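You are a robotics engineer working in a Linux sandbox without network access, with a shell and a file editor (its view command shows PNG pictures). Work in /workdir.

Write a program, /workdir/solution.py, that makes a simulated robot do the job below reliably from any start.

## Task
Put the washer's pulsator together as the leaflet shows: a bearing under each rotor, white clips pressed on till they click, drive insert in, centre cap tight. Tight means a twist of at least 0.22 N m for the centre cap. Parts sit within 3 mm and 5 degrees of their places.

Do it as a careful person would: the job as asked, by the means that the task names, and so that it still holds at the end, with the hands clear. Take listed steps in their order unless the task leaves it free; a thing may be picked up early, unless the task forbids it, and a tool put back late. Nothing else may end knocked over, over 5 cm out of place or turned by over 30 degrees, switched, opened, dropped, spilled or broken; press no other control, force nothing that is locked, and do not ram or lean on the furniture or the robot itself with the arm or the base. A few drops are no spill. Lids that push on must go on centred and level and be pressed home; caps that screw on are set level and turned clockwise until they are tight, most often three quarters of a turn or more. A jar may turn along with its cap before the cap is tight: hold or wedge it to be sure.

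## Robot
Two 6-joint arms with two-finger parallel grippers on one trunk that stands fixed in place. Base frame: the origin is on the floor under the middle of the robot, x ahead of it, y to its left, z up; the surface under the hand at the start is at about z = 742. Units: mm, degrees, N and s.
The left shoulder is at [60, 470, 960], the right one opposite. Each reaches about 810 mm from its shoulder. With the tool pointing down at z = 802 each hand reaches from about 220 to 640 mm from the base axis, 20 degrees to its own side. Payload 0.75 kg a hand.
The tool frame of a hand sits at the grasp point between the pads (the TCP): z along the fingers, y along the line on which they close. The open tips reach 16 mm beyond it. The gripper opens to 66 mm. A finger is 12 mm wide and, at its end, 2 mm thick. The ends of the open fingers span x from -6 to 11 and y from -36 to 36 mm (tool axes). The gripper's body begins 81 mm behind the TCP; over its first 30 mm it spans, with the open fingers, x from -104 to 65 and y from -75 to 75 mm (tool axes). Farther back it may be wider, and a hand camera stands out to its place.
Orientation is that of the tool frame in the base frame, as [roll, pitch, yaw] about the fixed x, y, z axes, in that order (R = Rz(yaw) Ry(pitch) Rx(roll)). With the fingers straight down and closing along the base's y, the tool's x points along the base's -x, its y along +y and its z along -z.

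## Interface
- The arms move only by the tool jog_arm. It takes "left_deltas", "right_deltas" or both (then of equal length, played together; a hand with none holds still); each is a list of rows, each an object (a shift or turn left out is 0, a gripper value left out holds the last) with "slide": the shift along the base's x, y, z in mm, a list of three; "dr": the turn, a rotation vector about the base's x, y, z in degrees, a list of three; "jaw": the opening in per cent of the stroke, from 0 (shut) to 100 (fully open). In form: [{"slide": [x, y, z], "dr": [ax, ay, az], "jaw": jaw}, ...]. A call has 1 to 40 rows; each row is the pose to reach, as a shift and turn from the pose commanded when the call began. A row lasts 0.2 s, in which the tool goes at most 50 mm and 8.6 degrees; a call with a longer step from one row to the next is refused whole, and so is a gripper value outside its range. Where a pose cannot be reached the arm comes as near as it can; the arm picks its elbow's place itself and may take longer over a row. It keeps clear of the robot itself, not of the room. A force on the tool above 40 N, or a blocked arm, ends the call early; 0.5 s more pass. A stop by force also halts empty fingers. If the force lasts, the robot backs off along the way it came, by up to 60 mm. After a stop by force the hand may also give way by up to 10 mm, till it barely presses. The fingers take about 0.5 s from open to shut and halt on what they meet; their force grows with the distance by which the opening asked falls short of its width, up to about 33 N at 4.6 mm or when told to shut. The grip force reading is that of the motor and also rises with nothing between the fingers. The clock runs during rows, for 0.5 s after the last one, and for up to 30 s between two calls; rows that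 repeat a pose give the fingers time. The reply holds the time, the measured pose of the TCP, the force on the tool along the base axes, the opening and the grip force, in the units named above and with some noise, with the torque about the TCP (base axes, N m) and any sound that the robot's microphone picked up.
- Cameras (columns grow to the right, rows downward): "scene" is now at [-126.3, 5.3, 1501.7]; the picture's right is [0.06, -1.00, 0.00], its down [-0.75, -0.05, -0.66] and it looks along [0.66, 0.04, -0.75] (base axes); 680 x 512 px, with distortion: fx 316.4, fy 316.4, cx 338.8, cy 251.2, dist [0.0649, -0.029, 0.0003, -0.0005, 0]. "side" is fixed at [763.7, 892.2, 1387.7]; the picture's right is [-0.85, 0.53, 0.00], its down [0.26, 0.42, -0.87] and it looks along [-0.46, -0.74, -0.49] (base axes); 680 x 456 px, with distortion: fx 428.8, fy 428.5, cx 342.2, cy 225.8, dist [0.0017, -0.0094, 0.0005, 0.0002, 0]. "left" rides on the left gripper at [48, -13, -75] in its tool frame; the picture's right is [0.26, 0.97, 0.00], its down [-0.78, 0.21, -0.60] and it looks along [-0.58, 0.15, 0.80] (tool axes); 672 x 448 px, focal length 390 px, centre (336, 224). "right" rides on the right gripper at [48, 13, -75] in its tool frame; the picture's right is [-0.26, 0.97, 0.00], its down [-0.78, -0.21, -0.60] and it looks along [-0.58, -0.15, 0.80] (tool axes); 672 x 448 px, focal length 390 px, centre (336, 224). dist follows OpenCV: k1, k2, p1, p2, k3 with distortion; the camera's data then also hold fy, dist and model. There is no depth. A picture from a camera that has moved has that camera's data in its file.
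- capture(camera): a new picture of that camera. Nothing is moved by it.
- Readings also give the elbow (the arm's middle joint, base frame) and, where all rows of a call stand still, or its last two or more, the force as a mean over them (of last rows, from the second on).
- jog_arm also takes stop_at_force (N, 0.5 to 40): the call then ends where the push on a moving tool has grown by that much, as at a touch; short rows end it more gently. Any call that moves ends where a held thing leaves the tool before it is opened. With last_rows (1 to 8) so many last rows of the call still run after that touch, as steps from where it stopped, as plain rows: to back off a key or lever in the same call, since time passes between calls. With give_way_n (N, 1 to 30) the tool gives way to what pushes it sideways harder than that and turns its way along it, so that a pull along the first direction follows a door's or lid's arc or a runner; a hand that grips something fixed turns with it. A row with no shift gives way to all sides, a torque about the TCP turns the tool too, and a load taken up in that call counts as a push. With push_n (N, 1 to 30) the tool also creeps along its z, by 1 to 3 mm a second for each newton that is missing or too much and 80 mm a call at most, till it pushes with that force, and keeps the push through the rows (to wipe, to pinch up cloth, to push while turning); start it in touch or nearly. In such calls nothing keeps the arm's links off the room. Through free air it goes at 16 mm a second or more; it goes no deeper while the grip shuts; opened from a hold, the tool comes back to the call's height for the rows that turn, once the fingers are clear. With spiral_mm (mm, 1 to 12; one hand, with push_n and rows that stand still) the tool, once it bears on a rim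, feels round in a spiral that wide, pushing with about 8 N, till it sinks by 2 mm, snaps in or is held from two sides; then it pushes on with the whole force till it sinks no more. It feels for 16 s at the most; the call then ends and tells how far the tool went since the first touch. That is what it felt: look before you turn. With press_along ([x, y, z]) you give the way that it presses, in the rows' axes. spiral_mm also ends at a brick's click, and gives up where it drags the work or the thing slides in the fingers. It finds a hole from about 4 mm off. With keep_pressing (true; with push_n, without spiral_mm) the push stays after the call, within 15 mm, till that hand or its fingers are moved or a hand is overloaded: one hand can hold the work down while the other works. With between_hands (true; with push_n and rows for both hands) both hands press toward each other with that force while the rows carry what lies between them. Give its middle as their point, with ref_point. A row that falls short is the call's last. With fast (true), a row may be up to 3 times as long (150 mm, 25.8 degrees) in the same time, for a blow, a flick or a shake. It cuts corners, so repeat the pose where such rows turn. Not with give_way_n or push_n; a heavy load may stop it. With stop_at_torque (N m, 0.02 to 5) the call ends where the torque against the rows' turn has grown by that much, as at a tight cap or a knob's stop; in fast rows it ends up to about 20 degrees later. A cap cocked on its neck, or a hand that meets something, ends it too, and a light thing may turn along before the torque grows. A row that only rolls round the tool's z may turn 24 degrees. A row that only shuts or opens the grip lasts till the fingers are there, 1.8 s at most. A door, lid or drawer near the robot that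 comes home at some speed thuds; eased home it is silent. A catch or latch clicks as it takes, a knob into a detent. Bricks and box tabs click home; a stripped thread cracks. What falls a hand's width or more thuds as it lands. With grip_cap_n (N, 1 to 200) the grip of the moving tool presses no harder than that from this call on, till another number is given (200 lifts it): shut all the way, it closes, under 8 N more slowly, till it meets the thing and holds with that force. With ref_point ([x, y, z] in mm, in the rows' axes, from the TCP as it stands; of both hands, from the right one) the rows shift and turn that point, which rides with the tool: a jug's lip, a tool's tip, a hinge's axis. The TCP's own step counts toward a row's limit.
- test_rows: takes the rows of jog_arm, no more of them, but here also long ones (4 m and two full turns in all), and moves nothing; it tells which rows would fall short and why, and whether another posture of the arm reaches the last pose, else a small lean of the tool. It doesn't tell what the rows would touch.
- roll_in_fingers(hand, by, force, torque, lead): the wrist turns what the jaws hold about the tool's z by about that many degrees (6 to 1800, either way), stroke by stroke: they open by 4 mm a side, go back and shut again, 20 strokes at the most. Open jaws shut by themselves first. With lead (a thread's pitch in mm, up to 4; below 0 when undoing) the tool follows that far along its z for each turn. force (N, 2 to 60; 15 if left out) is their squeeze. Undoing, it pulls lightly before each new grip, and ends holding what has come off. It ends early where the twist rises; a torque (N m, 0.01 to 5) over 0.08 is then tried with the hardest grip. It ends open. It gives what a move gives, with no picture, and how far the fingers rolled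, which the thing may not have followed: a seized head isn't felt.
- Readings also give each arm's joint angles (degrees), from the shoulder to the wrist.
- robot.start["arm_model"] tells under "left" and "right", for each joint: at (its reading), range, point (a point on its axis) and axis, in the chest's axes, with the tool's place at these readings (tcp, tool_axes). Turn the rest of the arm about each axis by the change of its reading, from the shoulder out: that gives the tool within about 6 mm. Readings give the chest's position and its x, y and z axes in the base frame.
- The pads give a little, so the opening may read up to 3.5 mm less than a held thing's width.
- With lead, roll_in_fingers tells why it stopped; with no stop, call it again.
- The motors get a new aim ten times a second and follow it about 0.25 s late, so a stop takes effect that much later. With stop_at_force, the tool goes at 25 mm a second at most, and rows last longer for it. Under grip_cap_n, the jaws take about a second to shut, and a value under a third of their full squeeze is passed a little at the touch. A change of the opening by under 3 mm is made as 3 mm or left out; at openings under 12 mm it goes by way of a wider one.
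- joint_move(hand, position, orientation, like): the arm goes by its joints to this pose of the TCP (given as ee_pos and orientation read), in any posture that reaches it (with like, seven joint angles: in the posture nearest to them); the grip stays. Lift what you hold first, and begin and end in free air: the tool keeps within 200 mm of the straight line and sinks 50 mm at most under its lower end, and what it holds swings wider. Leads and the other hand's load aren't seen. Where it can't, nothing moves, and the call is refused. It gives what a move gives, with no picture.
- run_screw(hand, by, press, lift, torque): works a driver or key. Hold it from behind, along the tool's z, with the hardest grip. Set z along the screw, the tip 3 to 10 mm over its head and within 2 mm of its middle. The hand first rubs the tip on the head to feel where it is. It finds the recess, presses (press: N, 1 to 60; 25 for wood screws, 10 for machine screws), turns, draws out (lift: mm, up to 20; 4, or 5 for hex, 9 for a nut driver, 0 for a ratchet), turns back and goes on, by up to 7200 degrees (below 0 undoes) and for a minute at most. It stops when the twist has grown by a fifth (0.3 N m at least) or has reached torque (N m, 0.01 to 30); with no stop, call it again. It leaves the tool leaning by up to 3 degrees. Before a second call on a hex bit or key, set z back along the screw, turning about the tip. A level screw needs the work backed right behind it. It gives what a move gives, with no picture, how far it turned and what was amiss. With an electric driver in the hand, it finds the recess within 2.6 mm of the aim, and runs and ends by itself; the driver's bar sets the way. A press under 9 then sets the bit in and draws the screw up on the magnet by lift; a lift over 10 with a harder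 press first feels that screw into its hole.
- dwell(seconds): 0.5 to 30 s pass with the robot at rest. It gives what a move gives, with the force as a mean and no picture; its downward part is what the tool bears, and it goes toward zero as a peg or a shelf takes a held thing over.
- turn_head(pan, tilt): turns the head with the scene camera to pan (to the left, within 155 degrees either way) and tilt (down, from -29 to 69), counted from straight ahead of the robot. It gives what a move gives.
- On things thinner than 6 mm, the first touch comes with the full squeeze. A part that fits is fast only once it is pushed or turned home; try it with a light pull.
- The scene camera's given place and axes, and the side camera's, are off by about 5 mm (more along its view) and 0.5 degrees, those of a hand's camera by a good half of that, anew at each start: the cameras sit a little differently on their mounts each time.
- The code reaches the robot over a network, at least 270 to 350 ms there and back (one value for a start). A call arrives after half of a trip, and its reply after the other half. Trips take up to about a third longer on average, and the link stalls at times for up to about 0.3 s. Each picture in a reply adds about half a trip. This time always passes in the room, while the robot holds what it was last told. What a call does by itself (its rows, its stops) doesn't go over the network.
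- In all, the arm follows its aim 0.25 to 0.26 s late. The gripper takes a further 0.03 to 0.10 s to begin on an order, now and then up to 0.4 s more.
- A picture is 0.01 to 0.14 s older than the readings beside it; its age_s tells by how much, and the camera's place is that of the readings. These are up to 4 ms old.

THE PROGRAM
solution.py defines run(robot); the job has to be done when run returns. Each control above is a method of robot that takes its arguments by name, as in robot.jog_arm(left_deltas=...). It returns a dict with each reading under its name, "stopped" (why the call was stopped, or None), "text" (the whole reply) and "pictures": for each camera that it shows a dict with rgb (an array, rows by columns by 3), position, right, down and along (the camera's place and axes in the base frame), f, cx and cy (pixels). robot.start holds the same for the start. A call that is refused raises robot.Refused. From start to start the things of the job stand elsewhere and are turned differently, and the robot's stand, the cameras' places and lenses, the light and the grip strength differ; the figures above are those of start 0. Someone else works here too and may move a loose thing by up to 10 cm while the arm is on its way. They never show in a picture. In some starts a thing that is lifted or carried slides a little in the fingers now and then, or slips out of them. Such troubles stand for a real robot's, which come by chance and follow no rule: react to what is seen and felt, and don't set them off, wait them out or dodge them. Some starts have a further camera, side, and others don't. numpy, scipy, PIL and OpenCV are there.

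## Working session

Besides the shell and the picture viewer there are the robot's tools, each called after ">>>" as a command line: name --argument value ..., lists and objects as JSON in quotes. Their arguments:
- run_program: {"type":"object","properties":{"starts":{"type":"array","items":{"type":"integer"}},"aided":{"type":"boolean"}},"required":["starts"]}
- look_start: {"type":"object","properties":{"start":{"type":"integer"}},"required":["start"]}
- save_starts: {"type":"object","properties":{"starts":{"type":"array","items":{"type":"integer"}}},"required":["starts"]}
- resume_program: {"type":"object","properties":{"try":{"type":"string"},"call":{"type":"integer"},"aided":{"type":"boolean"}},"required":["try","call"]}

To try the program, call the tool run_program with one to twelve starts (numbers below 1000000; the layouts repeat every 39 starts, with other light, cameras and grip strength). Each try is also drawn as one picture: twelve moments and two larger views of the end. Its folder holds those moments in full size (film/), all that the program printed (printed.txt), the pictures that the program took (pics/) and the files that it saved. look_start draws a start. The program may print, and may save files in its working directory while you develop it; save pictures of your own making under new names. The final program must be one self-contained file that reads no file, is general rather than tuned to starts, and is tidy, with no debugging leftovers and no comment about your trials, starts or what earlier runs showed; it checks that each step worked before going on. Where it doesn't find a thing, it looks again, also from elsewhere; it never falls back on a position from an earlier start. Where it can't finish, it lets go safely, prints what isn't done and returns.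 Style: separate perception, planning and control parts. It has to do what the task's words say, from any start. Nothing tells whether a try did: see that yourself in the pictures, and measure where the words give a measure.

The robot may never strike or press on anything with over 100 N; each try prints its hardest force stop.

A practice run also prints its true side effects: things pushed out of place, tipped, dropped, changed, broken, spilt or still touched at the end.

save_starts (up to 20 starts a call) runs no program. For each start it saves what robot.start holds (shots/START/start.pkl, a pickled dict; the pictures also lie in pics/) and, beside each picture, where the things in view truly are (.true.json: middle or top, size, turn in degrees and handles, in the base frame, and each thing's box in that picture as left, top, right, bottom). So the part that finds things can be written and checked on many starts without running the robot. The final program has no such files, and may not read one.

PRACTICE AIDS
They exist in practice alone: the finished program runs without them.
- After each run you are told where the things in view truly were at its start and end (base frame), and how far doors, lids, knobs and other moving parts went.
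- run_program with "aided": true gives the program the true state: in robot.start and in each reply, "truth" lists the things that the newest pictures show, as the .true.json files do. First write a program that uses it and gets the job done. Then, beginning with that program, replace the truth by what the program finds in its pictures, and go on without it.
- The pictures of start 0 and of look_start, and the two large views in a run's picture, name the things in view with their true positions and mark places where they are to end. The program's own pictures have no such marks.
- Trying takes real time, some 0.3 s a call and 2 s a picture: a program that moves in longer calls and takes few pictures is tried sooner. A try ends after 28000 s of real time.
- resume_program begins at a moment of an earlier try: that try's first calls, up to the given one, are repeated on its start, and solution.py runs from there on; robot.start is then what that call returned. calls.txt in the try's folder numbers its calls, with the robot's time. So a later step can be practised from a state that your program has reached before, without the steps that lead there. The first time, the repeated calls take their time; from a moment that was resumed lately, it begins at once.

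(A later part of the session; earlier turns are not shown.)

```bash
cd /workdir && cat src/40_plan.py
```

```text
# ======================================================================================
# Planning
# ======================================================================================

HAND_CORNERS = np.array([(x, y * mirror, z) for mirror in (1, -1) for x, y, z in (
    (65, 35, -78), (30, 75, -81), (-35, 75, -81), (-104, 35, -103), (-104, 35, -145), (65, 35, -125),
    (35, 75, -125), (-35, 75, -125), (35, 35, -230), (-35, 35, -230))], float)
HAND_FACES = np.unique(ConvexHull(HAND_CORNERS).equations.round(4), axis=0)
TIP_CORNERS = np.array([(x, y, 0.0) for x in (-1, 1) for y in (-1, 1)])
PLATE_FRONT, PLATE_TOP = 182.0, 835.0     # of the plate that carries the arms
TRAVEL_LEVEL = 80.0
EASY_REACH, PULL_LENGTH = 704.0, 38.0


def straight_path(start, goal, step):
    shift, turn = start.gap_to(goal)
    count = int(max(shift / step, turn / min(7.0, step)) - 0.01) + 1
    return [start.toward(goal, (i + 1) / count) for i in range(count)]


def stand_off(tool, distance=40.0):
    return tool.shifted(-tool.axis * distance)


def fixed_obstacles():
    """Points of the disc's frame on disc, pegs, ribs, board's edge, and on what stands at the back of the bench."""
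    depth, width = BOARD_HALF
    edge = ([(x, y, BOARD_TOP) for x in (-depth, depth) for y in np.arange(-width, width, 5)]
            + [(x, y, BOARD_TOP) for y in (-width, width) for x in np.arange(-depth, depth, 5)])
    leaflet = [(238 + 0.4 * up, y, BENCH_TOP + up) for up in range(0, 281, 28) for y in range(-240, 241, 40)]
    laundry = [(x, y, BENCH_TOP + 65) for x in (240, 280, 320) for y in range(-600, 601, 40) if abs(y) > 250]
    return np.vstack([circle(DISC_RADIUS, 0.0, 160), circle(HUB_RADIUS, HUB_TOP, 24), RIBS, edge, leaflet, laundry]
                     + [peg + circle(4, z, 4) for peg in PEGS for z in (15, PEG_SHOULDER, PEG_TOP)]
                     + [pin + circle(4, 12, 4) for pin in BOARD_PINS])


class Room:
    """What a hand has to keep clear of."""

    FIXED = fixed_obstacles()
    ROBOT = np.vstack([[(x, y, PLATE_TOP) for x in (130, PLATE_FRONT) for y in range(-600, 601, 30)]]
                      + [SHOULDER[side] + circle(85, -60.0, 16) for side in SIDES])

    def __init__(self, disc, parts):
        self.disc, self.to_disc, self.parts = disc, disc.inverse(), parts
        self.points = np.vstack([disc @ self.FIXED, self.ROBOT] + [part.pose @ part.kind.hull for part in parts])

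    def clearance(self, tool, opening):
        """Free space around the fingers and around the rest of the hand."""
        points = tool.inverse() @ self.points[((self.points - tool.p) ** 2).sum(1) < 250 ** 2]
        near = points[points[:, 2] > -81]
        near[:, 1] = np.abs(near[:, 1])
        fingers = outside_finger(near, 1, opening).max(1).min(initial=50)
        body = (points @ HAND_FACES[:, :3].T + HAND_FACES[:, 3]).max(1).min(initial=50)
        corners = self.to_disc @ (tool @ HAND_CORNERS)
        tips = self.to_disc @ (tool @ (FINGERTIPS + TIP_CORNERS * (5, opening / 2 + 2, 0)))
        return (min(fingers, 2 * (tips[:, 2] - ground_level(tips)).min()),
                min(body, (corners[:, 2] - ground_level(corners, 8.0)).min()))

    def in_sight(self, eye, points):
        """Which points are hidden from an eye by neither the robot's own plate nor the disc."""
        def passing(height):
            return points + (eye - points) * (height - points[..., 2:]) / (eye - points)[..., 2:]

        past_disc = np.linalg.norm(passing(self.disc.p[2]) - self.disc.p, axis=-1) > DISC_RADIUS + 8
        return (passing(PLATE_TOP)[..., 0] > PLATE_FRONT + 12) & (past_disc | (points[..., 2] > self.disc.p[2] - 3))

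    def hides_fingertips(self, tool):
        """Whether something stands between a hand's camera and its fingertips."""
        sight = tool @ np.linspace((48, 0, -75), (18, 0, -14), 10)
        return np.linalg.norm(self.points - sight[:, None], axis=2).min() < 12

    def crowding(self, tool, opening):
        """Cost of a pose for its nearness to things."""
        fingers, body = self.clearance(tool, opening)
        if fingers < 1.5 or body < 6:
            return np.inf
        return max(0, 6 - fingers) ** 2 / 10 + max(0, 20 - body) ** 2 / 150


def strain(side, tool, pressing=False):
    """Cost of a pose for its nearness to the ends of the arm's reach and of its joints."""
    reach = stretch(side, tool)
    if reach > 590:
        return np.inf
    q = inverse(side, tool)
    spare = np.array([((64 if pressing else 67.5) - q[1]) / 8, (168 - q[2]) / 25, (120 - abs(q[3])) / 50,
                      (q[4] - 16) / 20, (119 - q[4]) / 10, (166 - abs(q[5])) / 5, (590 - reach) / 35])
    return np.inf if spare.min() < 0 else float((np.maximum(1 - spare, 0) ** 2).sum())


def grazing(tool):
    """Cost of a pose for how flatly the hand's camera looks at the fingertips."""
    return (max(0, angle_between(tool.R @ (-0.44, 0, 0.9), -Z) - 55) / 10) ** 2


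@dataclass(frozen=True)
class Grip:
    """A way to hold a part: the fingers lean from its axis, and come from its top or from below."""

    side: str
    kind: Kind
    lean: int
    from_below: bool = False
    on_corners: bool = False

    @property
    def width(self):
        wide = self.on_corners or (self.from_below and not self.kind.six_sided)
        return 2 * self.kind.radius if wide else self.kind.grip_width

    @property
    def cost(self):
        return ((self.lean + 12) / 35) ** 2 + 2 * self.on_corners

    @cached_property
    def tool(self):
        """The tool's pose in the part's frame."""
        axes = hand_axes(30 * self.on_corners, self.lean)
        level = max(self.kind.grip_level, 1.2 + 5 * abs(axes[2, 0]) - self.kind.height / 2)
        tool = Pose(Z * level - axes @ FINGERTIPS, axes)
        if self.from_below and self.kind is ROTOR:      # by the rim of its thin plate
            tool = Pose(Z * 10 - axes @ (FINGERTIPS - Z * 6), axes)
        return UPSIDE_DOWN @ tool if self.from_below else tool


@dataclass
class Stance:
    """A part's pose, and the spin about its axis from which a grip takes it there."""

    cost: float
    pose: Pose = None
    spin: float = 0.0


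LEANS = range(-90, 91, 5)
NOWHERE = Stance(np.inf)
REGRIP_COST = 6.0


def cheapest(options, default=None):
    return min(options, key=lambda option: option.cost, default=default)


def stances(room, kind, poses, spare):
    """For each grip that can hold a part at one of these poses, with the fingers that much wider, the best stance."""
    best = {}
    grips = [Grip(side, kind, lean, from_below, on_corners) for side, lean, from_below, on_corners
             in product(SIDES, LEANS, (False, True), {False, kind.six_sided})]
    for pose, grip in product(poses, grips):
        tilt = angle_between(pose.axis, -Z if grip.from_below else Z)
        if abs(tilt - abs(grip.lean)) > 60:
            continue
        for spin in range(0, 360, 60 if kind.six_sided else 30 if tilt > 80 else 15):
            tool = pose.spun(spin) @ grip.tool
            cost = strain(grip.side, tool) if tool.axis[2] < -0.5 else np.inf
            if cost < np.inf:
                cost += 12 * tool.R[2, 1] ** 2 + strain(grip.side, tool.shifted(Z * 50)) / 4 + grazing(tool)
            if cost < best.get(grip, NOWHERE).cost:
                cost += room.crowding(tool, min(STROKE, grip.width + spare))
                if cost < np.inf and tool.axis[2] > -0.9:
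                    cost += room.crowding(stand_off(tool), STROKE) + 20 * room.hides_fingertips(tool)
                best[grip] = cheapest([best.get(grip, NOWHERE), Stance(cost, pose, spin)])
    return {grip: stance for grip, stance in best.items() if stance.cost < np.inf}


def free_spots(room, kind, tilt):
    """Poses on the board, well away from other things, in which a part can be set down at that tilt."""
    others = [(room.disc.p, DISC_RADIUS - 15)] + [(pin, 12.0) for pin in room.disc @ BOARD_PINS]
    others += [(part.pose.p, part.kind.radius + 5) for part in room.parts]
    front = kind.radius + (30 if tilt else 10) - BOARD_HALF[0]
    spots = [room.disc @ np.array([x, y * mirror, BOARD_TOP + kind.rest_height(tilt)]) for mirror in (1, -1) for x, y in (
        (front, 95), (front, 135), (-70, 168), (front, 280), (-50, 265), (-50, 350), (30, 175), (30, 290))]
    return [Pose(spot, rot(Z * yaw) @ rot(Y * tilt)) for spot in spots for yaw in range(0, 360, 30 if tilt else 360)
            if all(norm((spot - middle)[:2]) > kind.radius + radius + 20 for middle, radius in others)]


@dataclass
class Transfer:
    """One pick and place; cost counts those that have to follow it as well."""

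    cost: float
    part: Part
    grip: Grip
    start: Stance
    end: Stance
    final: bool


def plan_transfer(room, part, goal, regrips):
    """The first transfer of the best way to a goal with up to that many regrips, by either arm; or None.

    Between two transfers the part rests on the board: upright, or tilted if it has to be turned over.
    """
    kind = part.kind
    finals = stances(room, kind, [goal, goal @ UPSIDE_DOWN] if kind.two_way else [goal], 9)
    ends = dict(finals)
    if regrips:
        tilts = (0, *kind.halfway) if part.pose.axis[2] < 0.5 else (0,)
        rests = [stances(room, kind, [spot], 14) for tilt in tilts for spot in free_spots(room, kind, tilt)]
        for _ in range(regrips):
            onward = [min((stance.cost + grip.cost + ends.get(grip, NOWHERE).cost for grip, stance in rest.items()),
                          default=np.inf) for rest in rests]
            for rest, more in zip(rests, onward):
                for grip, stance in rest.items():
                    ends[grip] = cheapest([ends.get(grip, NOWHERE), replace(stance, cost=stance.cost + REGRIP_COST + more)])
    best = cheapest(Transfer(start.cost + grip.cost + ends[grip].cost, part, grip, start, ends[grip],
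                             ends[grip] is finals.get(grip))
                    for grip, start in stances(room, kind, [part.pose], 12).items() if grip in ends)
    if best and best.cost < np.inf:
        return best
    return plan_putting_by(room, part) if regrips and finals else None


def plan_putting_by(room, part):
    """The transfer of a part to any free spot on the board; or None."""
    starts = stances(room, part.kind, [part.pose], 12)
    for grip in sorted(starts, key=lambda grip: grip.cost + starts[grip].cost):
        spot = plan_set_down(room, grip.side, part.kind, grip.tool.inverse())
        if spot.cost < 8:
            return Transfer(3 * REGRIP_COST + starts[grip].cost + spot.cost, part, grip, starts[grip], spot, False)
    return None


def plan_set_down(room, side, kind, held):
    """A stance on the board for a part that is held in any way, as near as may be to one in which it rests."""
    best, rests = NOWHERE, [tilt for tilt in kind.tilts + (180,) if tilt % 90 == 0]
    for spot, facing, lean in product(free_spots(room, kind, 0), range(0, 360, 45), range(-55, 56, 5)):
        axes = hand_axes(facing, lean) @ held.R
        tilt = angle_between(axes[:, 2], Z)
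        pose = Pose(spot.p + Z * (kind.rest_height(tilt) - kind.height / 2), axes)
        cost = min(abs(tilt - rest) for rest in rests) / 5 + tilt / 90 + ((room.to_disc @ spot.p)[0] < -100)
        if cost < best.cost:
            cost += strain(side, pose @ held.inverse())
        if cost < best.cost:
            cost += room.crowding(pose @ held.inverse(), min(STROKE, 2 * kind.radius + 12))
            best = cheapest([best, Stance(cost, pose)])
    return best


def hard_to_reach(room):
    """The far peg if it is hard to reach, or else a part that no hand could take late in the job; or None."""
    far = room.disc @ PEGS[0]
    if min(norm((far - shoulder)[:2]) for shoulder in SHOULDER.values()) > EASY_REACH:
        return far
    fitted = [Part(seat.kind, room.disc @ seat.pose(seat.home)) for seat in SEATS]
    for part in room.parts:
        others = Room(room.disc, fitted + [other for other in room.parts if other is not part])
        if cheapest(stances(others, part.kind, [part.pose], 12).values(), NOWHERE).cost > 15:
            return part.pose.p
    return None


def in_boards_way(room, shift):
    """The parts on the bench that the board would come near to if it slid by a shift."""
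    def beyond_edge(point):
        return (np.abs(room.to_disc @ point)[:2] - BOARD_HALF).max()

    return [part for part in room.parts if (room.to_disc @ part.pose @ part.kind.hull)[:, 2].min() < BOARD_TOP - 5
            and beyond_edge(part.pose.p - shift) < min(beyond_edge(part.pose.p) + 5, part.kind.radius + 15)]


def plan_pull(room, point):
    """The arm, its grip on a near peg, and a small shift of the work that brings a point nearer; or None."""
    side = min(SIDES, key=lambda side: norm(SHOULDER[side] - point))
    shift = unit(unit((SHOULDER[side] - point) * (1, 1, 0)) - X) * PULL_LENGTH
    peg = room.disc @ (PEGS[1 + SIDES.index(side)] + Z * 12)
    best = (np.inf, None)
    for facing, lean in product(range(0, 360, 10), range(-40, 21, 5)):
        axes = hand_axes(facing, lean)
        tool = Pose(peg - axes @ FINGERTIPS, axes)
        cost = (wrap(angle_between(axes[:, 1], shift), 180) / 35) ** 2 + (lean / 25) ** 2 + strain(side, tool)
        if cost < best[0]:
            cost += strain(side, tool.shifted(Z * 40)) / 4 + room.crowding(tool, 30)
            best = min(best, (cost, (side, tool, shift)), key=lambda option: option[0])
    return best[1]


def plan_press(room, kind, top, bottom):
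    """The arm, and its tool's pose relative to the point it bears on, to press a part's top down between two points."""
    best = (np.inf, None)
    for side, facing, lean in product(SIDES, range(0, 360, 15), range(-48, 49, 8)):
        axes = hand_axes(facing, lean)
        tool = Pose(-axes @ (FINGERTIPS + X * 4.2 * np.sign(lean)), axes)
        cost = (lean / 25) ** 2 + (lean > 0) / 2 + sum(strain(side, tool.shifted(end), True) for end in (top, bottom))
        if cost < best[0]:
            cost += strain(side, tool.shifted(top + Z * 40)) / 4 + room.crowding(tool.shifted(bottom), kind.press_opening + 8)
            best = min(best, (cost, (side, tool)), key=lambda option: option[0])
    return best[1]


def plan_strokes(room, cap):
    """The grip, and the spins from first to last, of the longest clockwise stroke on the cap; or None."""
    best = (0.0, None)
    for side, lean in product(SIDES, range(-45, 50, 5)):
        grip, stroke, last_roll = Grip(side, CAP, lean), [], 0.0
        for spin in range(720, 0, -5):
            tool = cap.spun(spin) @ grip.tool
            cost = strain(side, tool) + strain(side, tool.shifted(Z * 40)) / 4
            roll = inverse(side, tool)[5]
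            free = cost < 1.2 and abs(roll - last_roll) < 30 and cost + room.crowding(tool, STROKE) < 2.5
            stroke, last_roll = stroke[-36:] + [spin] if free else [], roll
            merit = min(len(stroke), 25) + len(stroke) / 3 - abs(lean + 5) / 6
            if len(stroke) > 4 and merit > best[0]:
                best = (merit, (grip, stroke))
    return best[1]


def plan_view(room, side, near, point, distance, axis, slant, unlike):
    """The cost and the pose of the tool to see a point along a line that is slanted from an axis.

    near is a set of joint angles to stay close to, unlike a list of lines of sight to stay away from.
    """
    mirror = 1 if side == "right" else -1
    eye, along = np.array([48, 13 * mirror, -75]), unit([-0.48, -0.14 * mirror, 0.86])
    best = (np.inf, None)
    for facing, lean, farther in product(range(0, 360, 15), range(-75, 41, 10), (0, 60, 140)):
        axes = hand_axes(facing, lean)
        tool, sight = Pose(point - axes @ (eye + along * (distance + farther)), axes), axes @ along
        cost = (((abs(wrap(angle_between(sight, axis), 180)) - slant) / 15) ** 2 + farther / 40
                + (max(0, angle_between(sight, -Z) - 45) / 8) ** 2 + 6 * any(sight @ other > 0.9 for other in unlike))
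        if cost < best[0] and (tool @ FINGERTIPS)[2] > max(room.disc.p[2] + 20, point[2] + 30):
            cost += strain(side, tool) / 2 + 20 * (not room.in_sight(tool @ eye, point))
            if cost < best[0]:
                cost += norm(inverse(side, tool) - near) / 250
                if cost < best[0] and min(room.clearance(tool, STROKE)) > 20:
                    best = (cost, tool)
    return best


def places_to_search(disc):
    """A grid of points just over bench, board and disc."""
    grid = np.array(list(product(range(-205, 246, 30), range(-495, 571, 30), [0.0])))
    places = disc @ (grid + np.outer(ground_level(grid) + 8, Z))
    return places[places[:, 0] > PLATE_FRONT]


def next_place(places, hint):
    """The place that has the most others around it, with a leaning toward a hint."""
    company = cKDTree(places).query_ball_point(places, 110, return_length=True)
    return places[np.argmax(np.log(company) - np.linalg.norm(places - hint, axis=1) / 150)]


def calibration_poses(side, disc, mount):
    """Tool poses, as unlike as may be, from which the hand's camera sees the disc."""
    outward = heading(disc.p - SHOULDER[side])
    for facing, lean, distance in ((-150, -15, 330), (-150, -30, 220), (-70, 0, 230), (0, 15, 260), (70, 0, 230),
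                                   (150, -60, 420), (150, -30, 200)):
        axes = hand_axes(outward + facing, lean)
        tool = Pose(disc.p - axes @ (mount @ (Z * distance)), axes)
        tool = tool.shifted(Z * max(0, disc.p[2] + 90 - tool.p[2]))
        while stretch(side, tool) > 580:
            tool = tool.shifted(rot(Z * outward) @ X * -5)
        yield tool


def parking_pose(side):
    return Pose(SHOULDER[side] * (1, 1.12, 1) + (190, 0, 10), hand_axes(0, 0))


def plan_travel(room, side, start, goal):
    """Poses, one a row, that lead up from the start, across by the joints and down to the goal."""
    def raised(pose, more=0.0):
        pose = pose.shifted(Z * max(0, room.disc.p[2] + TRAVEL_LEVEL + more - (pose @ FINGERTIPS)[2]))
        wrist = pose.p - pose.axis * HAND - SHOULDER[side]
        return pose.shifted(-unit(wrist) * max(0, norm(wrist) - 594))

    high_start, high_goal = raised(start), raised(goal)
    first, last = inverse(side, high_start), inverse(side, high_goal)
    best = (-np.inf, None)
    for tuck in (0, 50, 100, 160):
        across = [high_start]
        for share in np.linspace(0, 1, int(np.abs(last - first).sum()) + 2):
            pose = forward(side, first + share * (last - first))
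            bulge = tuck * np.sin(np.pi * share)
            pose = raised(pose.shifted(-rot(Z * heading(pose.p - SHOULDER[side]))[:, 0] * bulge), bulge / 2)
            shift, turn = across[-1].gap_to(pose)
            if shift > 28 or turn > 6.8:
                across.append(pose)
        free = min((min(room.clearance(pose, STROKE)) for pose in across[1:]), default=50)
        if free > best[0] + 2:
            best = (free, across[1:])
        if free > 28:
            break
    return straight_path(start, high_start, 20) + best[1] + [high_goal] * 2 + straight_path(high_goal, goal, 15)
```

```bash
cd /workdir && cat src/60_arm.py src/70_work.py
```

```text
# ======================================================================================
# Control
# ======================================================================================

class Trouble(Exception):
    """A step did not work."""


class DiscLost(Trouble):
    """The disc does not show where it should."""


class DeadEnd(Trouble):
    """Trying again would not help."""


class Link:
    """The line to the robot; keeps its newest readings, and notes when a clip is heard to snap."""

    def __init__(self, robot):
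        self.robot = robot
        self.readings = robot.start
        self.snapped = False

    def call(self, name, **arguments):
        try:
            reply = getattr(self.robot, name)(**arguments)
        except self.robot.Refused as refusal:
            raise Trouble(f"{name} was refused: {refusal}") from refusal
        if "left_ee_pos" in reply:
            self.readings = reply
        self.snapped |= any(line.startswith("heard") and "snap" in line for line in reply["text"].splitlines())
        return reply

    def view(self, camera):
        return View(self.call("capture", camera=camera)["pictures"][camera])

    def read_pose(self, side):
        roll, pitch, yaw = self.readings[f"{side}_orientation"]
        return Pose(self.readings[f"{side}_ee_pos"], rot(Z * yaw) @ rot(Y * pitch) @ rot(X * roll))


def joint_friction(side, q):
    """How far each joint sags from its command, and how far friction holds it back when it moves."""
    tool, jac = forward(side, q, with_jacobian=True)
    upper, fore = np.sin(np.radians([q[1] + UPPER_ARM_CRANK, q[1] + q[2]]))
    load = upper + 0.83 * fore + 0.18 * (rot(-Z * q[0]) @ tool.axis)[0]
    sag = np.array([0, load, 0.27 * fore, -0.6 * jac[2, 3] / HAND, 0.07 - 0.33 * jac[2, 4] / HAND, 0])
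    return sag, np.array([0.13, 0.46 + 0.48 * abs(load), 0.35, 0.12, 0.16, 0.12])


class Arm:
    """Moves one arm through true (calibrated) tool poses, leading its joints by their sag and friction."""

    STIFFNESS = np.array([50.0, 265.0, 250.0, 80.0, 130.0, 10.4]) * 1000    # N mm per radian
    ROW_SHIFT, ROW_TURN, ROWS = 48.0, 8.3, 40

    def __init__(self, link, side, calibration):
        self.link, self.side, self.calibration = link, side, calibration
        self.q = self._joints_at(link.read_pose(side))
        self._start_afresh()

    errors = property(lambda self: self.calibration.errors[self.side])
    pose = property(lambda self: self.errors.tool(self.q))
    target = property(lambda self: self.errors.tool(self.planned))
    opening = property(lambda self: self.link.readings[f"{self.side}_finger_gap"])
    force = property(lambda self: np.array(self.link.readings.get(f"{self.side}_mean force")
                                           or self.link.readings[f"{self.side}_force"]))
    torque = property(lambda self: np.array(self.link.readings[f"{self.side}_torque"]))

    def _start_afresh(self):
        """Guesses the command from the readings; the next free move corrects the guess in full."""
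        self.planned = self.turning_point = self.q
        self.way = np.zeros(6)
        self.aim = self._aim_for(self.q)
        self.trim_gain = 1.0

    def _joints_at(self, read):
        """The joint readings, sharpened by the finer reading of the tool's pose."""
        q = np.delete(np.array(self.link.readings[f"{self.side}_joint angles"], float), 2)
        q *= (-1, 1, 1, -1, 1, -1) if self.side == "left" else 1
        tool, jac = forward(self.side, q, with_jacobian=True)
        jac[:3] = np.radians(jac[:3])
        miss = np.r_[read.p - tool.p, rotvec(read.R @ tool.R.T)]
        return q + np.linalg.solve(jac.T @ jac + np.eye(6), jac.T @ miss)

    def look(self):
        """A picture from the hand's camera, with the camera's calibrated pose."""
        view = self.link.view(self.side)
        self.q = self._joints_at(view.pose @ self.errors.given_mount.inverse())
        return View(view.picture, self.pose @ self.errors.mount, self.pose, self.opening)

    def _send(self, aims, opening=None, **options):
        """Plays commanded poses."""
        steps, last = [], self.aim
        for aim in aims:
            shift, turn = last.gap_to(aim)
            count = int(max(shift / self.ROW_SHIFT, turn / self.ROW_TURN)) + 1
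            steps += [last.toward(aim, (i + 1) / count) for i in range(count)]
            last = aim
        jaw = {} if opening is None else {"jaw": float(np.clip(100 * opening / STROKE, 0, 100))}
        for first in range(0, len(steps), self.ROWS):
            batch = steps[first:first + self.ROWS]
            rows = [{"slide": (step.p - self.aim.p).tolist(), "dr": rotvec(step.R @ self.aim.R.T).tolist(), **jaw}
                    for step in batch]
            stopped = self.link.call("jog_arm", **{f"{self.side}_deltas": rows}, **options)["stopped"]
            self.aim, self.q = batch[-1], self._joints_at(self.link.read_pose(self.side))
            if stopped:
                self._start_afresh()
                raise Trouble(f"the {self.side} arm stopped: {stopped}")

    def _aim_for(self, q, push=np.zeros(3)):
        """The command that brings the joints to q against their friction and, there, exerts a push (N)."""
        sag, friction = joint_friction(self.side, q)
        tool, jac = forward(self.side, q + self.errors.offsets(q), with_jacobian=True)
        wind = np.degrees(jac.T @ np.r_[push, np.cross(tool.R @ FINGERTIPS, push)] / self.STIFFNESS)
        return forward(self.side, q - sag + self.way * friction + wind)

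    def follow(self, poses, opening=None, trim=True, rest=2, push=np.zeros(3), **options):
        """Passes through the poses, one a row.

        trim says that nothing holds the tool up at the end: what it misses there is the command's own error,
        and later moves make up for it.
        """
        aims = []
        for pose in poses:
            q = self.errors.readings(pose)
            travel, way = q - self.turning_point, self.way
            self.way = np.where(np.abs(travel) > 0.2 * joint_friction(self.side, q)[1], np.sign(travel), way)
            self.turning_point = np.where(travel * self.way > 0, q, self.turning_point)
            if (way != self.way)[1:3].any() and not aims:
                aims.append(self._aim_for(self.planned, push))
            aims.append(self._aim_for(q, push))
            self.planned = q
        self._send(aims + aims[-1:] * rest, opening, **options)
        if trim:
            self.aim = Pose(self.aim.p + self.trim_gain * (self.pose.p - self.target.p),
                            rot(self.trim_gain ** 2 * rotvec(self.pose.R @ self.target.R.T)) @ self.aim.R)
            self.trim_gain = max(0.4, 0.6 * self.trim_gain)

    def line(self, goal, step=20.0, **options):
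        """Moves straight to a pose."""
        self.follow(straight_path(self.target, goal, step), **options)

    def creep(self, goal, step=3.0, give=4.0):
        """Moves straight to a pose, a short step a call; returns False if the tool is held up on the way."""
        way = unit(goal.p - self.target.p)
        for pose in straight_path(self.target, goal, step):
            self.follow([pose], trim=False)
            if (pose.p - self.pose.p) @ way > give:
                return False
        return True

    def miss(self, point):
        """How far a point of the tool's frame is from where it was sent."""
        return self.pose @ point - self.target @ point

    def make_up_for(self, miss):
        self.aim = self.aim.shifted(0.7 * miss)

    def come_down(self, goal, point, tolerance):
        """Lowers the tool to a pose, anew till a point of the tool's frame arrives that close to its line."""
        for attempt in range(6):
            self.line(goal.shifted(Z * 15), step=8, trim=False)
            self.creep(goal)
            miss = self.miss(point) * (1, 1, attempt < 2)
            log('come down', self.miss(point))  #dev
            if norm(miss[:2]) < tolerance and abs(miss[2]) < 2:
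                break
            if attempt < 5:
                self.make_up_for(miss)

    def relax(self):
        """Takes all strain off the arm where it stands."""
        self.planned = self.turning_point = self.q
        self.way = np.zeros(6)
        self._send([self._aim_for(self.q)] * 2)

    def press(self, pose, push, rows=3):
        """Builds up a push (N) at a pose where the tool is held up, with the joints ready to follow it."""
        self.planned = self.turning_point = self.errors.readings(pose)
        self.way = np.tanh((self.errors.readings(pose.shifted(unit(push))) - self.planned) / 0.015)
        aim = self._aim_for(self.planned, push)
        self._send([self.aim.toward(aim, (i + 1) / rows) for i in range(rows)] + [aim] * 2)

    def set_opening(self, opening, rest=1, **options):
        self._send([self.aim] * (1 + rest), opening, **options)


class Workplace:
    """What the robot knows of the bench, and the looks by which it learns it."""

    USUAL_HEIGHT = 780.0

    def __init__(self, robot):
        self.link = Link(robot)
        self.calibration = Calibration({side: self.link.read_pose(side).inverse() @ View(robot.start["pictures"][side]).pose
                                        for side in SIDES})
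        self.arms = {side: Arm(self.link, side, self.calibration) for side in SIDES}
        self.parked = set()
        self.loose = []
        self.fitted = {}

    disc = property(lambda self: self.calibration.disc)

    def room(self, without=None):
        if self.disc is None:
            return Room(Pose([1500, 0, self.USUAL_HEIGHT + 70]), [])
        return Room(self.disc, [part for part in self.loose + list(self.fitted.values()) if part is not without])

    def park(self, but=None):
        for side, arm in self.arms.items():
            if arm is not but and side not in self.parked:
                arm.follow(plan_travel(self.room(), side, arm.target, parking_pose(side)))
                self.parked.add(side)

    def travel(self, arm, goal, **options):
        """Takes an arm to a pose, with the other one out of its way."""
        self.park(but=arm)
        self.parked.discard(arm.side)
        arm.follow(plan_travel(self.room(), arm.side, arm.target, goal), rest=3, **options)

    def find_disc(self):
        """Finds the disc from the head, turning it if need be, and calibrates both arms on it."""
        for pan, tilt in ((0, 48), (30, 48), (-30, 48), (0, 62), (0, 35)):
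            self.park()
            self.link.call("turn_head", pan=pan, tilt=tilt)
            rough = spot_disc(self.link.view("scene"), self.USUAL_HEIGHT)
            if rough is not None:
                self.calibration.start_at(rough)
                if all(self._calibrate(arm) for arm in self.arms.values()):
                    self.loose = []
                    self.fitted = {seat: Part(seat.kind, self.disc @ seat.pose(seat.home)) for seat in self.fitted}
                    return
        raise Trouble("the pulsator disc was not found")

    def _calibrate(self, arm):
        views, seen = [], 0
        for tool in calibration_poses(arm.side, self.disc, arm.errors.mount):
            self.travel(arm, tool, opening=STROKE)
            views.append(arm.look())
            camera = camera_over_disc(views[-1], self.disc, 60 if seen < 2 else 30)
            if camera is not None:
                self.calibration.sightings.append((arm.side, arm.q, camera))
                self.calibration.solve()
                seen += 1
        self.calibration.fingertips[arm.side] = find_fingertips(views)
        self.calibration.solve()
        log('calibrated', arm.side, seen, self.disc.p, arm.errors.values)  #dev
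        return seen >= 2

    def sight_disc(self, view):
        """The disc's pose as a hand's view shows it, free of that arm's errors; or None. Notes if it has drifted."""
        camera = camera_over_disc(view, self.disc, 15)
        log('sight', *(('none',) if camera is None else rel(view.pose @ camera.inverse(), self.disc)))  #dev
        if camera is None:
            return None
        seen = view.pose @ camera.inverse()
        drift = (seen.p - self.disc.p) * (1, 1, 0)
        if norm(drift) > 3.5:
            self.calibration.disc = self.disc.shifted(drift)
            for part in self.fitted.values():
                part.pose = part.pose.shifted(drift)
        return seen

    def look_at(self, point, distance, axis=Z, slant=0.0, unlike=()):
        """A view of a point from the hand that can best take it, or None; see plan_view."""
        room, best = self.room(), (np.inf, None, None)
        for side, arm in self.arms.items():
            cost, tool = plan_view(room, side, arm.q, point, distance, axis, slant, unlike)
            best = min(best, (cost + 0.6 * (side in self.parked), tool, arm), key=lambda option: option[0])
        _, tool, arm = best
        if arm is None:
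            return None
        self.travel(arm, tool, opening=STROKE)
        return arm.look()

    def missing(self, kind):
        return sum(seat.kind is kind for seat in SEATS) > sum(part.kind is kind for part in self.room().parts)

    def search(self, kinds, hint):
        """Looks over the bench, from a hint outward and twice if need be, till no part of these kinds is missing."""
        for slant in (0.0, 25.0):
            places = places_to_search(self.disc)
            while len(places) > 12 and any(self.missing(kind) for kind in kinds):
                place = next_place(places, hint)
                view = self.look_at(place, 290, slant=slant)
                log('search', self.disc.inverse() @ place, len(places), view is not None)  #dev
                done = np.linalg.norm(places - place, axis=1) < 50
                if view is not None:
                    done |= (view.shows(places[:, None] + circle(22, 0, 6)).all(1) & self.room().in_sight(view.pose.p, places)
                             & (np.linalg.norm(places - view.pose.p, axis=1) < 450))
                    self._note_new_parts(view, hub_too=slant > 0)
                places = places[~done]

    def _note_new_parts(self, view, hub_too):
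        """Inspects what looks like a missing part; the hub, whose socket looks like a small one, only if asked."""
        def is_new(point):
            known = [(part.pose.p, part.kind.radius) for part in self.room().parts if part.kind in kinds]
            if kinds is SMALL and not hub_too:
                known.append((self.disc.p, HUB_RADIUS))
            return all(norm((point - middle)[:2]) > radius + 4 for middle, radius in known)

        for point, kinds in find_lumps(view, self.disc):
            if is_new(point) and any(self.missing(kind) for kind in kinds):
                suspect = recognise(view, point, self.disc, kinds)
                if suspect and is_new(suspect.pose.p):
                    part = self.inspect(suspect.pose.p, kinds)
                    if part and is_new(part.pose.p) and self.missing(part.kind):
                        self.loose.append(part)

    def inspect(self, point, kinds):
        """The part near a point, seen from close by; or None. Unless it plainly stands, two views have to agree."""
        axis, sights, seen = Z, [], []
        while len(sights) < (5 if seen else 2):
            view = self.look_at(point, 150, axis, 27 + 18 * (1 - abs(axis[2])), sights)
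            if view is None:
                break
            sights.append(unit(point - view.pose.p))
            part = recognise(view, point, self.disc, kinds)
            log_part('inspect', part, self.disc)  #dev
            if part:
                point, axis = part.pose.p, part.pose.axis
                agreed = any(same_sighting(part, other) for other in seen)
                end_shown = part.kind.two_way or abs(axis @ sights[-1]) > 0.45
                if (agreed and end_shown) or (abs(axis[2]) > 0.999 and part.match > 0.7):
                    return part
                seen.append(part)
        return None

    def examine(self, seat):
        """Looks whether a seat has its part; returns the part's level, or None."""
        point, sights = (self.disc @ seat.pose((seat.home + seat.mouth) / 2)).p, []
        self.fitted[seat] = Part(seat.kind, self.disc @ seat.pose(seat.mouth))
        disc_seen = False
        while len(sights) < 3:
            view = self.look_at(point, 170, slant=42, unlike=sights)
            if view is None:
                break
            sights.append(unit(point - view.pose.p))
            disc = self.sight_disc(view)
            if disc is not None:
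                disc_seen, level = True, find_on_seat(seat, view, disc)
                if level is not None:
                    self.fitted[seat].pose = self.disc @ seat.pose(level)
                    return level
        del self.fitted[seat]
        if not disc_seen:
            raise DiscLost("the disc is no longer where it was")
        return None
```

```bash
cd /workdir && cat src/80_fit.py
```

```text
@dataclass
class Hold:
    """A part in a hand; its pose is in the tool's frame."""

    arm: Arm
    kind: Kind
    pose: Pose
    gap: float
    engaged: bool = False   # it may be caught on its seat, and must not be lifted

    @property
    def lasts(self):
        return self.arm.opening > min(self.gap, self.kind.grip_width) - 4

    def look(self):
        """Takes a picture, and measures anew how the part sits in the fingers."""
        if not self.lasts:
            raise Trouble(f"the {self.kind.name} slipped out of the fingers")
        view = self.arm.look()
        self.pose = find_in_fingers(self.kind, view, self.pose)
        return view


class Fitter:
    """Takes the parts to their seats and makes them fast."""

    HARDEST_PUSH, HARDEST_READING = 36.0, 34.0
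    TWIST_GRIP, TIGHT_TWIST = 25.0, 0.3

    def __init__(self, workplace):
        self.place = workplace
        self.hold = None
        self.pulled = False
        self.hint = SHOULDER["right"] + (400, 150, -200)     # where a missing part is looked for first

    # ---- Carrying ----

    def draw_work_nearer(self):
        """If something is hard to reach, clears the board's way and slides the work a little toward the robot, once."""
        place = self.place
        for attempt in range(4):
            try:
                if attempt:
                    self.recover()
                place.search(KINDS, self.hint)
                point = hard_to_reach(place.room())
                plan = point is not None and plan_pull(place.room(), point)
                if self.pulled or not plan or any(map(place.missing, KINDS)):
                    return
                for part in in_boards_way(place.room(), plan[2]):
                    transfer = plan_putting_by(place.room(part), part)
                    if transfer is None:
                        return
                    log('== put by', part.kind.name, transfer.grip.side, transfer.grip.lean, transfer.cost, G['t'])  #dev
                    self.pick(transfer)
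                    self.set_down(transfer.end.pose)
                return self._pull(*plan)
            except Trouble as trouble:
                print(f"drawing the work nearer: {trouble}")
                log('TROUBLE', trouble)  #dev
        self.recover()

    def _pull(self, side, tool, shift):
        """Grips a peg and slides the work by it; then finds the disc anew."""
        arm, grip, way = self.place.arms[side], self.place.disc.inverse() @ tool, unit(shift)
        self.place.travel(arm, tool.shifted(Z * 40), opening=30)
        arm.come_down(self._sight_disc(arm, arm.look) @ grip, FINGERTIPS, 1.5)
        arm.set_opening(0, rest=2)
        goal, self.pulled = arm.target.shifted(shift), True
        with suppress(Trouble):
            for pose in straight_path(arm.target, goal.shifted(way * 15), 4):
                if arm.opening < 5 or (goal.p - arm.pose.p) @ way < 3:
                    break
                arm.follow([pose], trim=False, push=way * 8)
                log('pull', arm.opening, arm.pose.p - goal.p, arm.pose.p - pose.p, arm.force)  #dev
        self.recover()
        self.place.find_disc()
        self.place.search(KINDS, self.hint)

    def bring(self, seat):
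        """Leaves a part resting on its seat."""
        transfer = self._find_part(seat)
        for _ in range(5):
            log('==', seat.name, transfer.grip.side, transfer.grip.lean, transfer.cost, transfer.final, G['t'])  #dev
            self.pick(transfer)
            end = transfer.end.pose.spun(transfer.end.spin)
            if transfer.final:
                return self.set_on(seat, self.place.disc.R.T @ end.R)
            transfer = self._choose([self.set_down(end)], seat)
            if transfer is None:
                break
        raise Trouble(f"the {seat.kind.name} could not be turned the right way up")

    def _find_part(self, seat):
        """The first transfer of a part for this seat; if none is known within reach, it looks afresh."""
        for first_look in (True, False):
            self.place.search([seat.kind], self.hint)
            transfer = self._choose([part for part in self.place.loose if part.kind is seat.kind], seat)
            if transfer:
                return transfer
            if first_look and not self.place.missing(seat.kind):
                self.draw_work_nearer()
            self.place.loose = [part for part in self.place.loose if part.kind is not seat.kind]
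        raise DeadEnd(f"no {seat.kind.name} was found within reach")

    def _choose(self, parts, seat):
        """The best transfer of one of these parts, or None; one that has fallen on the disc goes first."""
        goal = self.place.disc @ seat.pose(seat.resting)
        parts = [part for part in parts if ground_level(self.place.disc.inverse() @ part.pose.p) >= 0] or parts
        for regrips in (0, 3):
            best = cheapest(filter(None, (plan_transfer(self.place.room(part), part, goal, regrips) for part in parts)))
            if best and best.cost < REGRIP_COST:
                break
        return best

    def pick(self, transfer):
        part, grip, arm = transfer.part, transfer.grip, self.place.arms[transfer.grip.side]

        def grasp():
            return part.pose.spun(transfer.start.spin) @ grip.tool

        self.hint = part.pose.p
        self.place.travel(arm, stand_off(grasp()), opening=STROKE)
        self.place.loose.remove(part)
        part = find_again(part, arm.look(), 15)
        for attempt in range(4):
            if part is None:
                break
            arm.line(stand_off(grasp(), 14), step=10, opening=grip.width + 14, trim=attempt == 0)
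            arm.creep(grasp(), step=3.5)
            if not self.place.room().hides_fingertips(grasp()):
                part = find_again(part, arm.look(), 4)
            log('grasp miss', part and arm.pose.inverse() @ grasp().p)  #dev
            if part and (np.abs(arm.pose.inverse() @ (grasp() @ FINGERTIPS) - FINGERTIPS) < (2.2, 4.0, 1.7)).all():
                break
            if attempt < 3:
                arm.make_up_for(np.minimum(arm.miss(FINGERTIPS), (9, 9, 3)))
        if part is None:
            raise Trouble(f"the {grip.kind.name} is no longer where it was")
        arm.set_opening(0, rest=2)
        log('gap', arm.opening)  #dev
        if not -4.5 < arm.opening - grip.width < 2.5:
            raise Trouble(f"the fingers did not close on the {grip.kind.name}")
        held = arm.pose.inverse() @ part.pose.spun(transfer.start.spin)
        self.hold = Hold(arm, part.kind, Pose(held.p * (1, 0, 1), swing(held.R @ grip.tool.R[:, 1], Y) @ held.R), arm.opening)
        arm.line(arm.target.shifted(Z * 25), step=6)
        self.hold.look()

    def release(self):
        """Lets go without stirring the part, and draws back."""
        arm, self.hold = self.hold.arm, None
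        arm.relax()
        arm.set_opening(arm.opening + 9, rest=3)
        arm.line(arm.target.shifted(unit(Z - arm.target.axis) * 30), step=6)

    def set_down(self, pose):
        """Puts the held part on the board, and returns it as it has come to lie."""
        arm, kind = self.hold.arm, self.hold.kind
        self.place.travel(arm, (pose @ self.hold.pose.inverse()).shifted(Z * 16))
        self.hint = pose.p
        self.hold.look()
        tool = pose @ self.hold.pose.inverse()
        arm.creep(tool.shifted(Z * 6))
        arm.creep(tool.shifted(Z * -8), step=2.0, give=2.5)
        self.release()
        part = self.place.inspect(pose.p, [kind])
        if part is None:
            raise Trouble(f"the {kind.name} did not stay where it was put")
        self.place.loose.append(part)
        return part

    # ---- Seating ----

    def _sight_disc(self, arm, look):
        """The disc as the hand sees it from where it is, or else from a little higher."""
        for _ in range(3):
            disc = self.place.sight_disc(look())
            if disc is not None:
                return disc
            arm.line(stand_off(arm.target, 25))
        raise DiscLost("the disc is no longer where it was")

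    def set_on(self, seat, axes):
        """Centres the held part over its seat, with these axes in the disc's frame, and lowers it till it is in."""
        hold, arm, link = self.hold, self.hold.arm, self.place.link

        def tool_at(level):
            return disc @ Pose(seat.pose(level).p, axes) @ hold.pose.inverse()

        def level_now():
            return (disc.inverse() @ arm.pose @ hold.pose).p[2] - seat.kind.height / 2

        def wants_push(push):
            if seat.kind is CLIP:
                return not link.snapped and (push < 9 or level_now() < seat.entered)
            return push < 9 and (seat.kind is BEARING or level_now() > seat.resting + 1)

        disc, drift, link.snapped = self.place.disc, np.zeros(3), False
        self.place.travel(arm, tool_at(max(seat.mouth + 20, 42)))
        self.hint = disc @ seat.place
        for offset in [np.zeros(3)] * 2 + list(circle(1.2, 0, 5)):
            disc = self._sight_disc(arm, hold.look)
            seated = tool_at(seat.resting)
            if stretch(arm.side, seated) > 598 or min(self.place.room().clearance(seated, arm.opening)) < -2:
                raise Trouble(f"the {seat.kind.name} has turned too far in the fingers")
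            foot = tool_at(0).inverse() @ (disc @ seat.place)
            arm.come_down(tool_at(seat.mouth + 3).shifted(offset - drift), foot, 0.8)
            hold.engaged = True
            arm.creep(arm.target.shifted(Z * (seat.resting - seat.mouth - 7)), give=3.0)
            drift = np.clip(arm.miss(foot), -1.5, 1.5) * (0.7, 0.7, 0)
            log('lowered', level_now(), arm.force, (arm.pose @ foot - disc @ seat.place)[:2])  #dev
            for push in filter(wants_push, (4.0, 8.0, 11.0, 14.0)):
                arm.press(tool_at(level_now()).shifted(offset), -Z * push)
                log('nudged', push, level_now(), arm.force, (arm.pose @ foot - disc @ seat.place)[:2])  #dev
            if level_now() < seat.entered or link.snapped:
                return self.release()
            arm.look(); log('MISSED', true_on(seat))  #dev
            hold.engaged = False
            arm.relax()
            arm.line(tool_at(seat.mouth + 18), step=5)
        raise Trouble(f"the {seat.name} did not go in")

    def press_home(self, seat, level):
        """Presses a part down from that level with the fingertips, in strokes that each begin well centred.

        A part that sticks is rocked free by strokes to either side of its middle.
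        """
        kind, disc, link = seat.kind, self.place.disc, self.place.link

        def top(level):
            return disc @ (seat.place + Z * (level + kind.height))

        def level_now():
            return (disc.inverse() @ (arm.pose @ contact))[2] - kind.height

        def stroke(offset):
            """Pushes ever harder till the part is home (True), or it sticks, or the fingertips stray."""
            arm.come_down(tool.shifted(top(level + 3) + offset), contact, 1.0)
            arm.creep(arm.target.shifted(Z * -3))
            push, settled = 6.0, 0
            while push <= self.HARDEST_PUSH and norm(arm.force) < self.HARDEST_READING:
                before = level_now()
                arm.press(tool.shifted(top(before) + offset), (0.1 * outward - Z) * push)
                log('press', push, level_now(), arm.force @ rot(Z * heading(outward)), ((arm.pose @ contact - top(0)) @ rot(Z * heading(outward)))[:2])  #dev
                stuck = before - level_now() < 0.7
                settled += stuck and push > 11 and level_now() < seat.home + 2
                if link.snapped if kind is CLIP else settled == 2:
                    return True
                if norm(arm.pose @ contact - top(level_now()) - offset) > 2.5 and level_now() < level - 2:
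                    break
                push += 2 * stuck
            return kind is not CLIP and settled > 0

        plan = plan_press(self.place.room(self.place.fitted.get(seat)), kind, top(level), top(seat.home))
        if plan is None:
            raise Trouble(f"no hand can press on the {seat.name}")
        arm, tool = self.place.arms[plan[0]], plan[1]
        contact, across = tool.inverse().p, np.cross(tool.R[:, 1], Z)
        outward = unit((top(0) - SHOULDER[arm.side]) * (1, 1, 0))
        across *= np.copysign(1, across @ outward)
        self.place.travel(arm, tool.shifted(top(level + 22)), opening=kind.press_opening)
        log('pressing', arm.side, angle_between(tool.axis, -Z), across @ outward)  #dev
        short = vain = 0
        while vain < 5:
            disc = self._sight_disc(arm, arm.look)
            home = stroke(-across * (-1) ** short * min(1.5 * short, 3.5))
            arm.relax()
            gain, level = level - level_now(), min(level, level_now())
            log('STROKE', short, level, gain, home)  #dev
            short, vain = (short + 1) * (gain < 3), (vain + 1) * (gain < 0.8)
            arm.line(arm.target.shifted(Z * 25), step=8, trim=False)
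            if home:
                return

    def screw_tight(self, seat, level):
        """Turns the cap clockwise till, in two strokes running, the twist rises well over that of the earlier ones."""
        disc = self.place.disc
        plan = plan_strokes(self.place.room(self.place.fitted.get(seat)), disc @ seat.pose(2.0))
        if plan is None:
            raise Trouble("no hand can turn the centre cap")
        grip, spins = plan
        arm = self.place.arms[grip.side]

        def tool_at(spin, level=3.5):
            return disc @ seat.pose(level).spun(spin) @ grip.tool

        self.place.travel(arm, tool_at(spins[0], 40), opening=STROKE)
        disc = self._sight_disc(arm, arm.look)
        arm.creep(tool_at(spins[0]), step=6)
        steps = np.array_split(spins[1:], len(spins) // 3)
        free_twists, was_tight = np.full(len(steps), 0.2), False
        for _ in range(int(1600 / (spins[0] - spins[-1])) + 3):
            arm.set_opening(0, rest=2, grip_cap_n=self.TWIST_GRIP)
            log('stroke', arm.opening, arm.pose.p - arm.target.p)  #dev
            if abs(arm.opening - CAP.grip_width) > 5:
                raise Trouble("the fingers did not close on the centre cap")
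            for i, step in enumerate(steps):
                arm.follow([tool_at(spin) for spin in step], trim=False, rest=0, push=-Z * 3)
                twist = (arm.torque + np.cross(arm.pose.p - disc.p, arm.force) / 1000)[2]
                log('  twist', twist, arm.force, arm.pose.p - arm.target.p, (arm.planned - arm.q)[5])  #dev
                free_twists[i] = min(free_twists[i], twist)
                tight = twist > free_twists[i] + self.TIGHT_TWIST
                if tight:
                    break
            arm.relax()
            arm.set_opening(STROKE, grip_cap_n=200)
            if tight and was_tight and i < 3:
                return arm.line(arm.target.shifted(Z * 35), step=8)
            was_tight = tight
            arm.follow([tool_at(spin) for spin in np.linspace(step[-1], spins[0], 2 * i + 3)])
        raise Trouble("the centre cap did not get tight")

    # ---- The whole step ----

    def recover(self):
        """Empties the hands and lifts them clear."""
        if self.hold:
            self.hint = self.hold.arm.pose.p
            if self.hold.engaged or not self.hold.lasts:
                self.hold = None
        for arm in self.place.arms.values():
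            if arm.side not in self.place.parked:
                arm.relax()
                if not self.hold:
                    arm.set_opening(arm.opening + 10, rest=3, grip_cap_n=200)
                arm.line(arm.target.shifted(unit(Z - arm.target.axis) * 30), step=8)
        if self.hold:
            spot = plan_set_down(self.place.room(), self.hold.arm.side, self.hold.kind, self.hold.pose)
            if spot is NOWHERE:
                raise Trouble(f"there is no room to put the {self.hold.kind.name} down")
            self.set_down(spot.pose)

    def _make_fast(self, seat, level):
        """Screws or presses a part home from that level, if it needs that, and sees that it is home."""
        def is_home():
            return level is not None and level < seat.home + 1.5 and (seat.kind is not CLIP or self.place.link.snapped)

        if seat.kind is CAP or not is_home():
            (self.screw_tight if seat.kind is CAP else self.press_home)(seat, level)
            level = self.place.examine(seat)
        if not is_home():
            raise Trouble(f"the {seat.name} is not home")

    def fit(self, seat):
        """Gets a part home on its seat; after a trouble it looks how things stand, and goes on from there."""
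        trouble, self.place.link.snapped = None, False
        for _ in range(10):
            try:
                if trouble:
                    self.recover()
                if isinstance(trouble, DiscLost):
                    self.place.find_disc()
                level = self.place.examine(seat) if trouble else None
                if level is None:
                    self.bring(seat)
                    level = self.place.examine(seat)
                if level is None:
                    raise Trouble(f"the {seat.name} did not stay on its seat")
                return self._make_fast(seat, level)
            except DeadEnd:
                raise
            except Trouble as error:
                trouble = error
                print(f"{seat.name}: {trouble}")
                log('TROUBLE', trouble)  #dev
        raise Trouble(f"the {seat.name} could not be fitted")


def run(robot):
    workplace, todo = Workplace(robot), list(SEATS)
    fitter = Fitter(workplace)
    try:
        workplace.find_disc()
        fitter.draw_work_nearer()
        while todo:
            fitter.fit(todo[0])
            todo.pop(0)
    except Trouble as trouble:
        print(f"Stopped: {trouble}. Not done: {', '.join(seat.name for seat in todo)}.")
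        with suppress(Trouble):
            fitter.recover()
    finish(workplace, todo)  #dev
    with suppress(Trouble):
        workplace.park()
```

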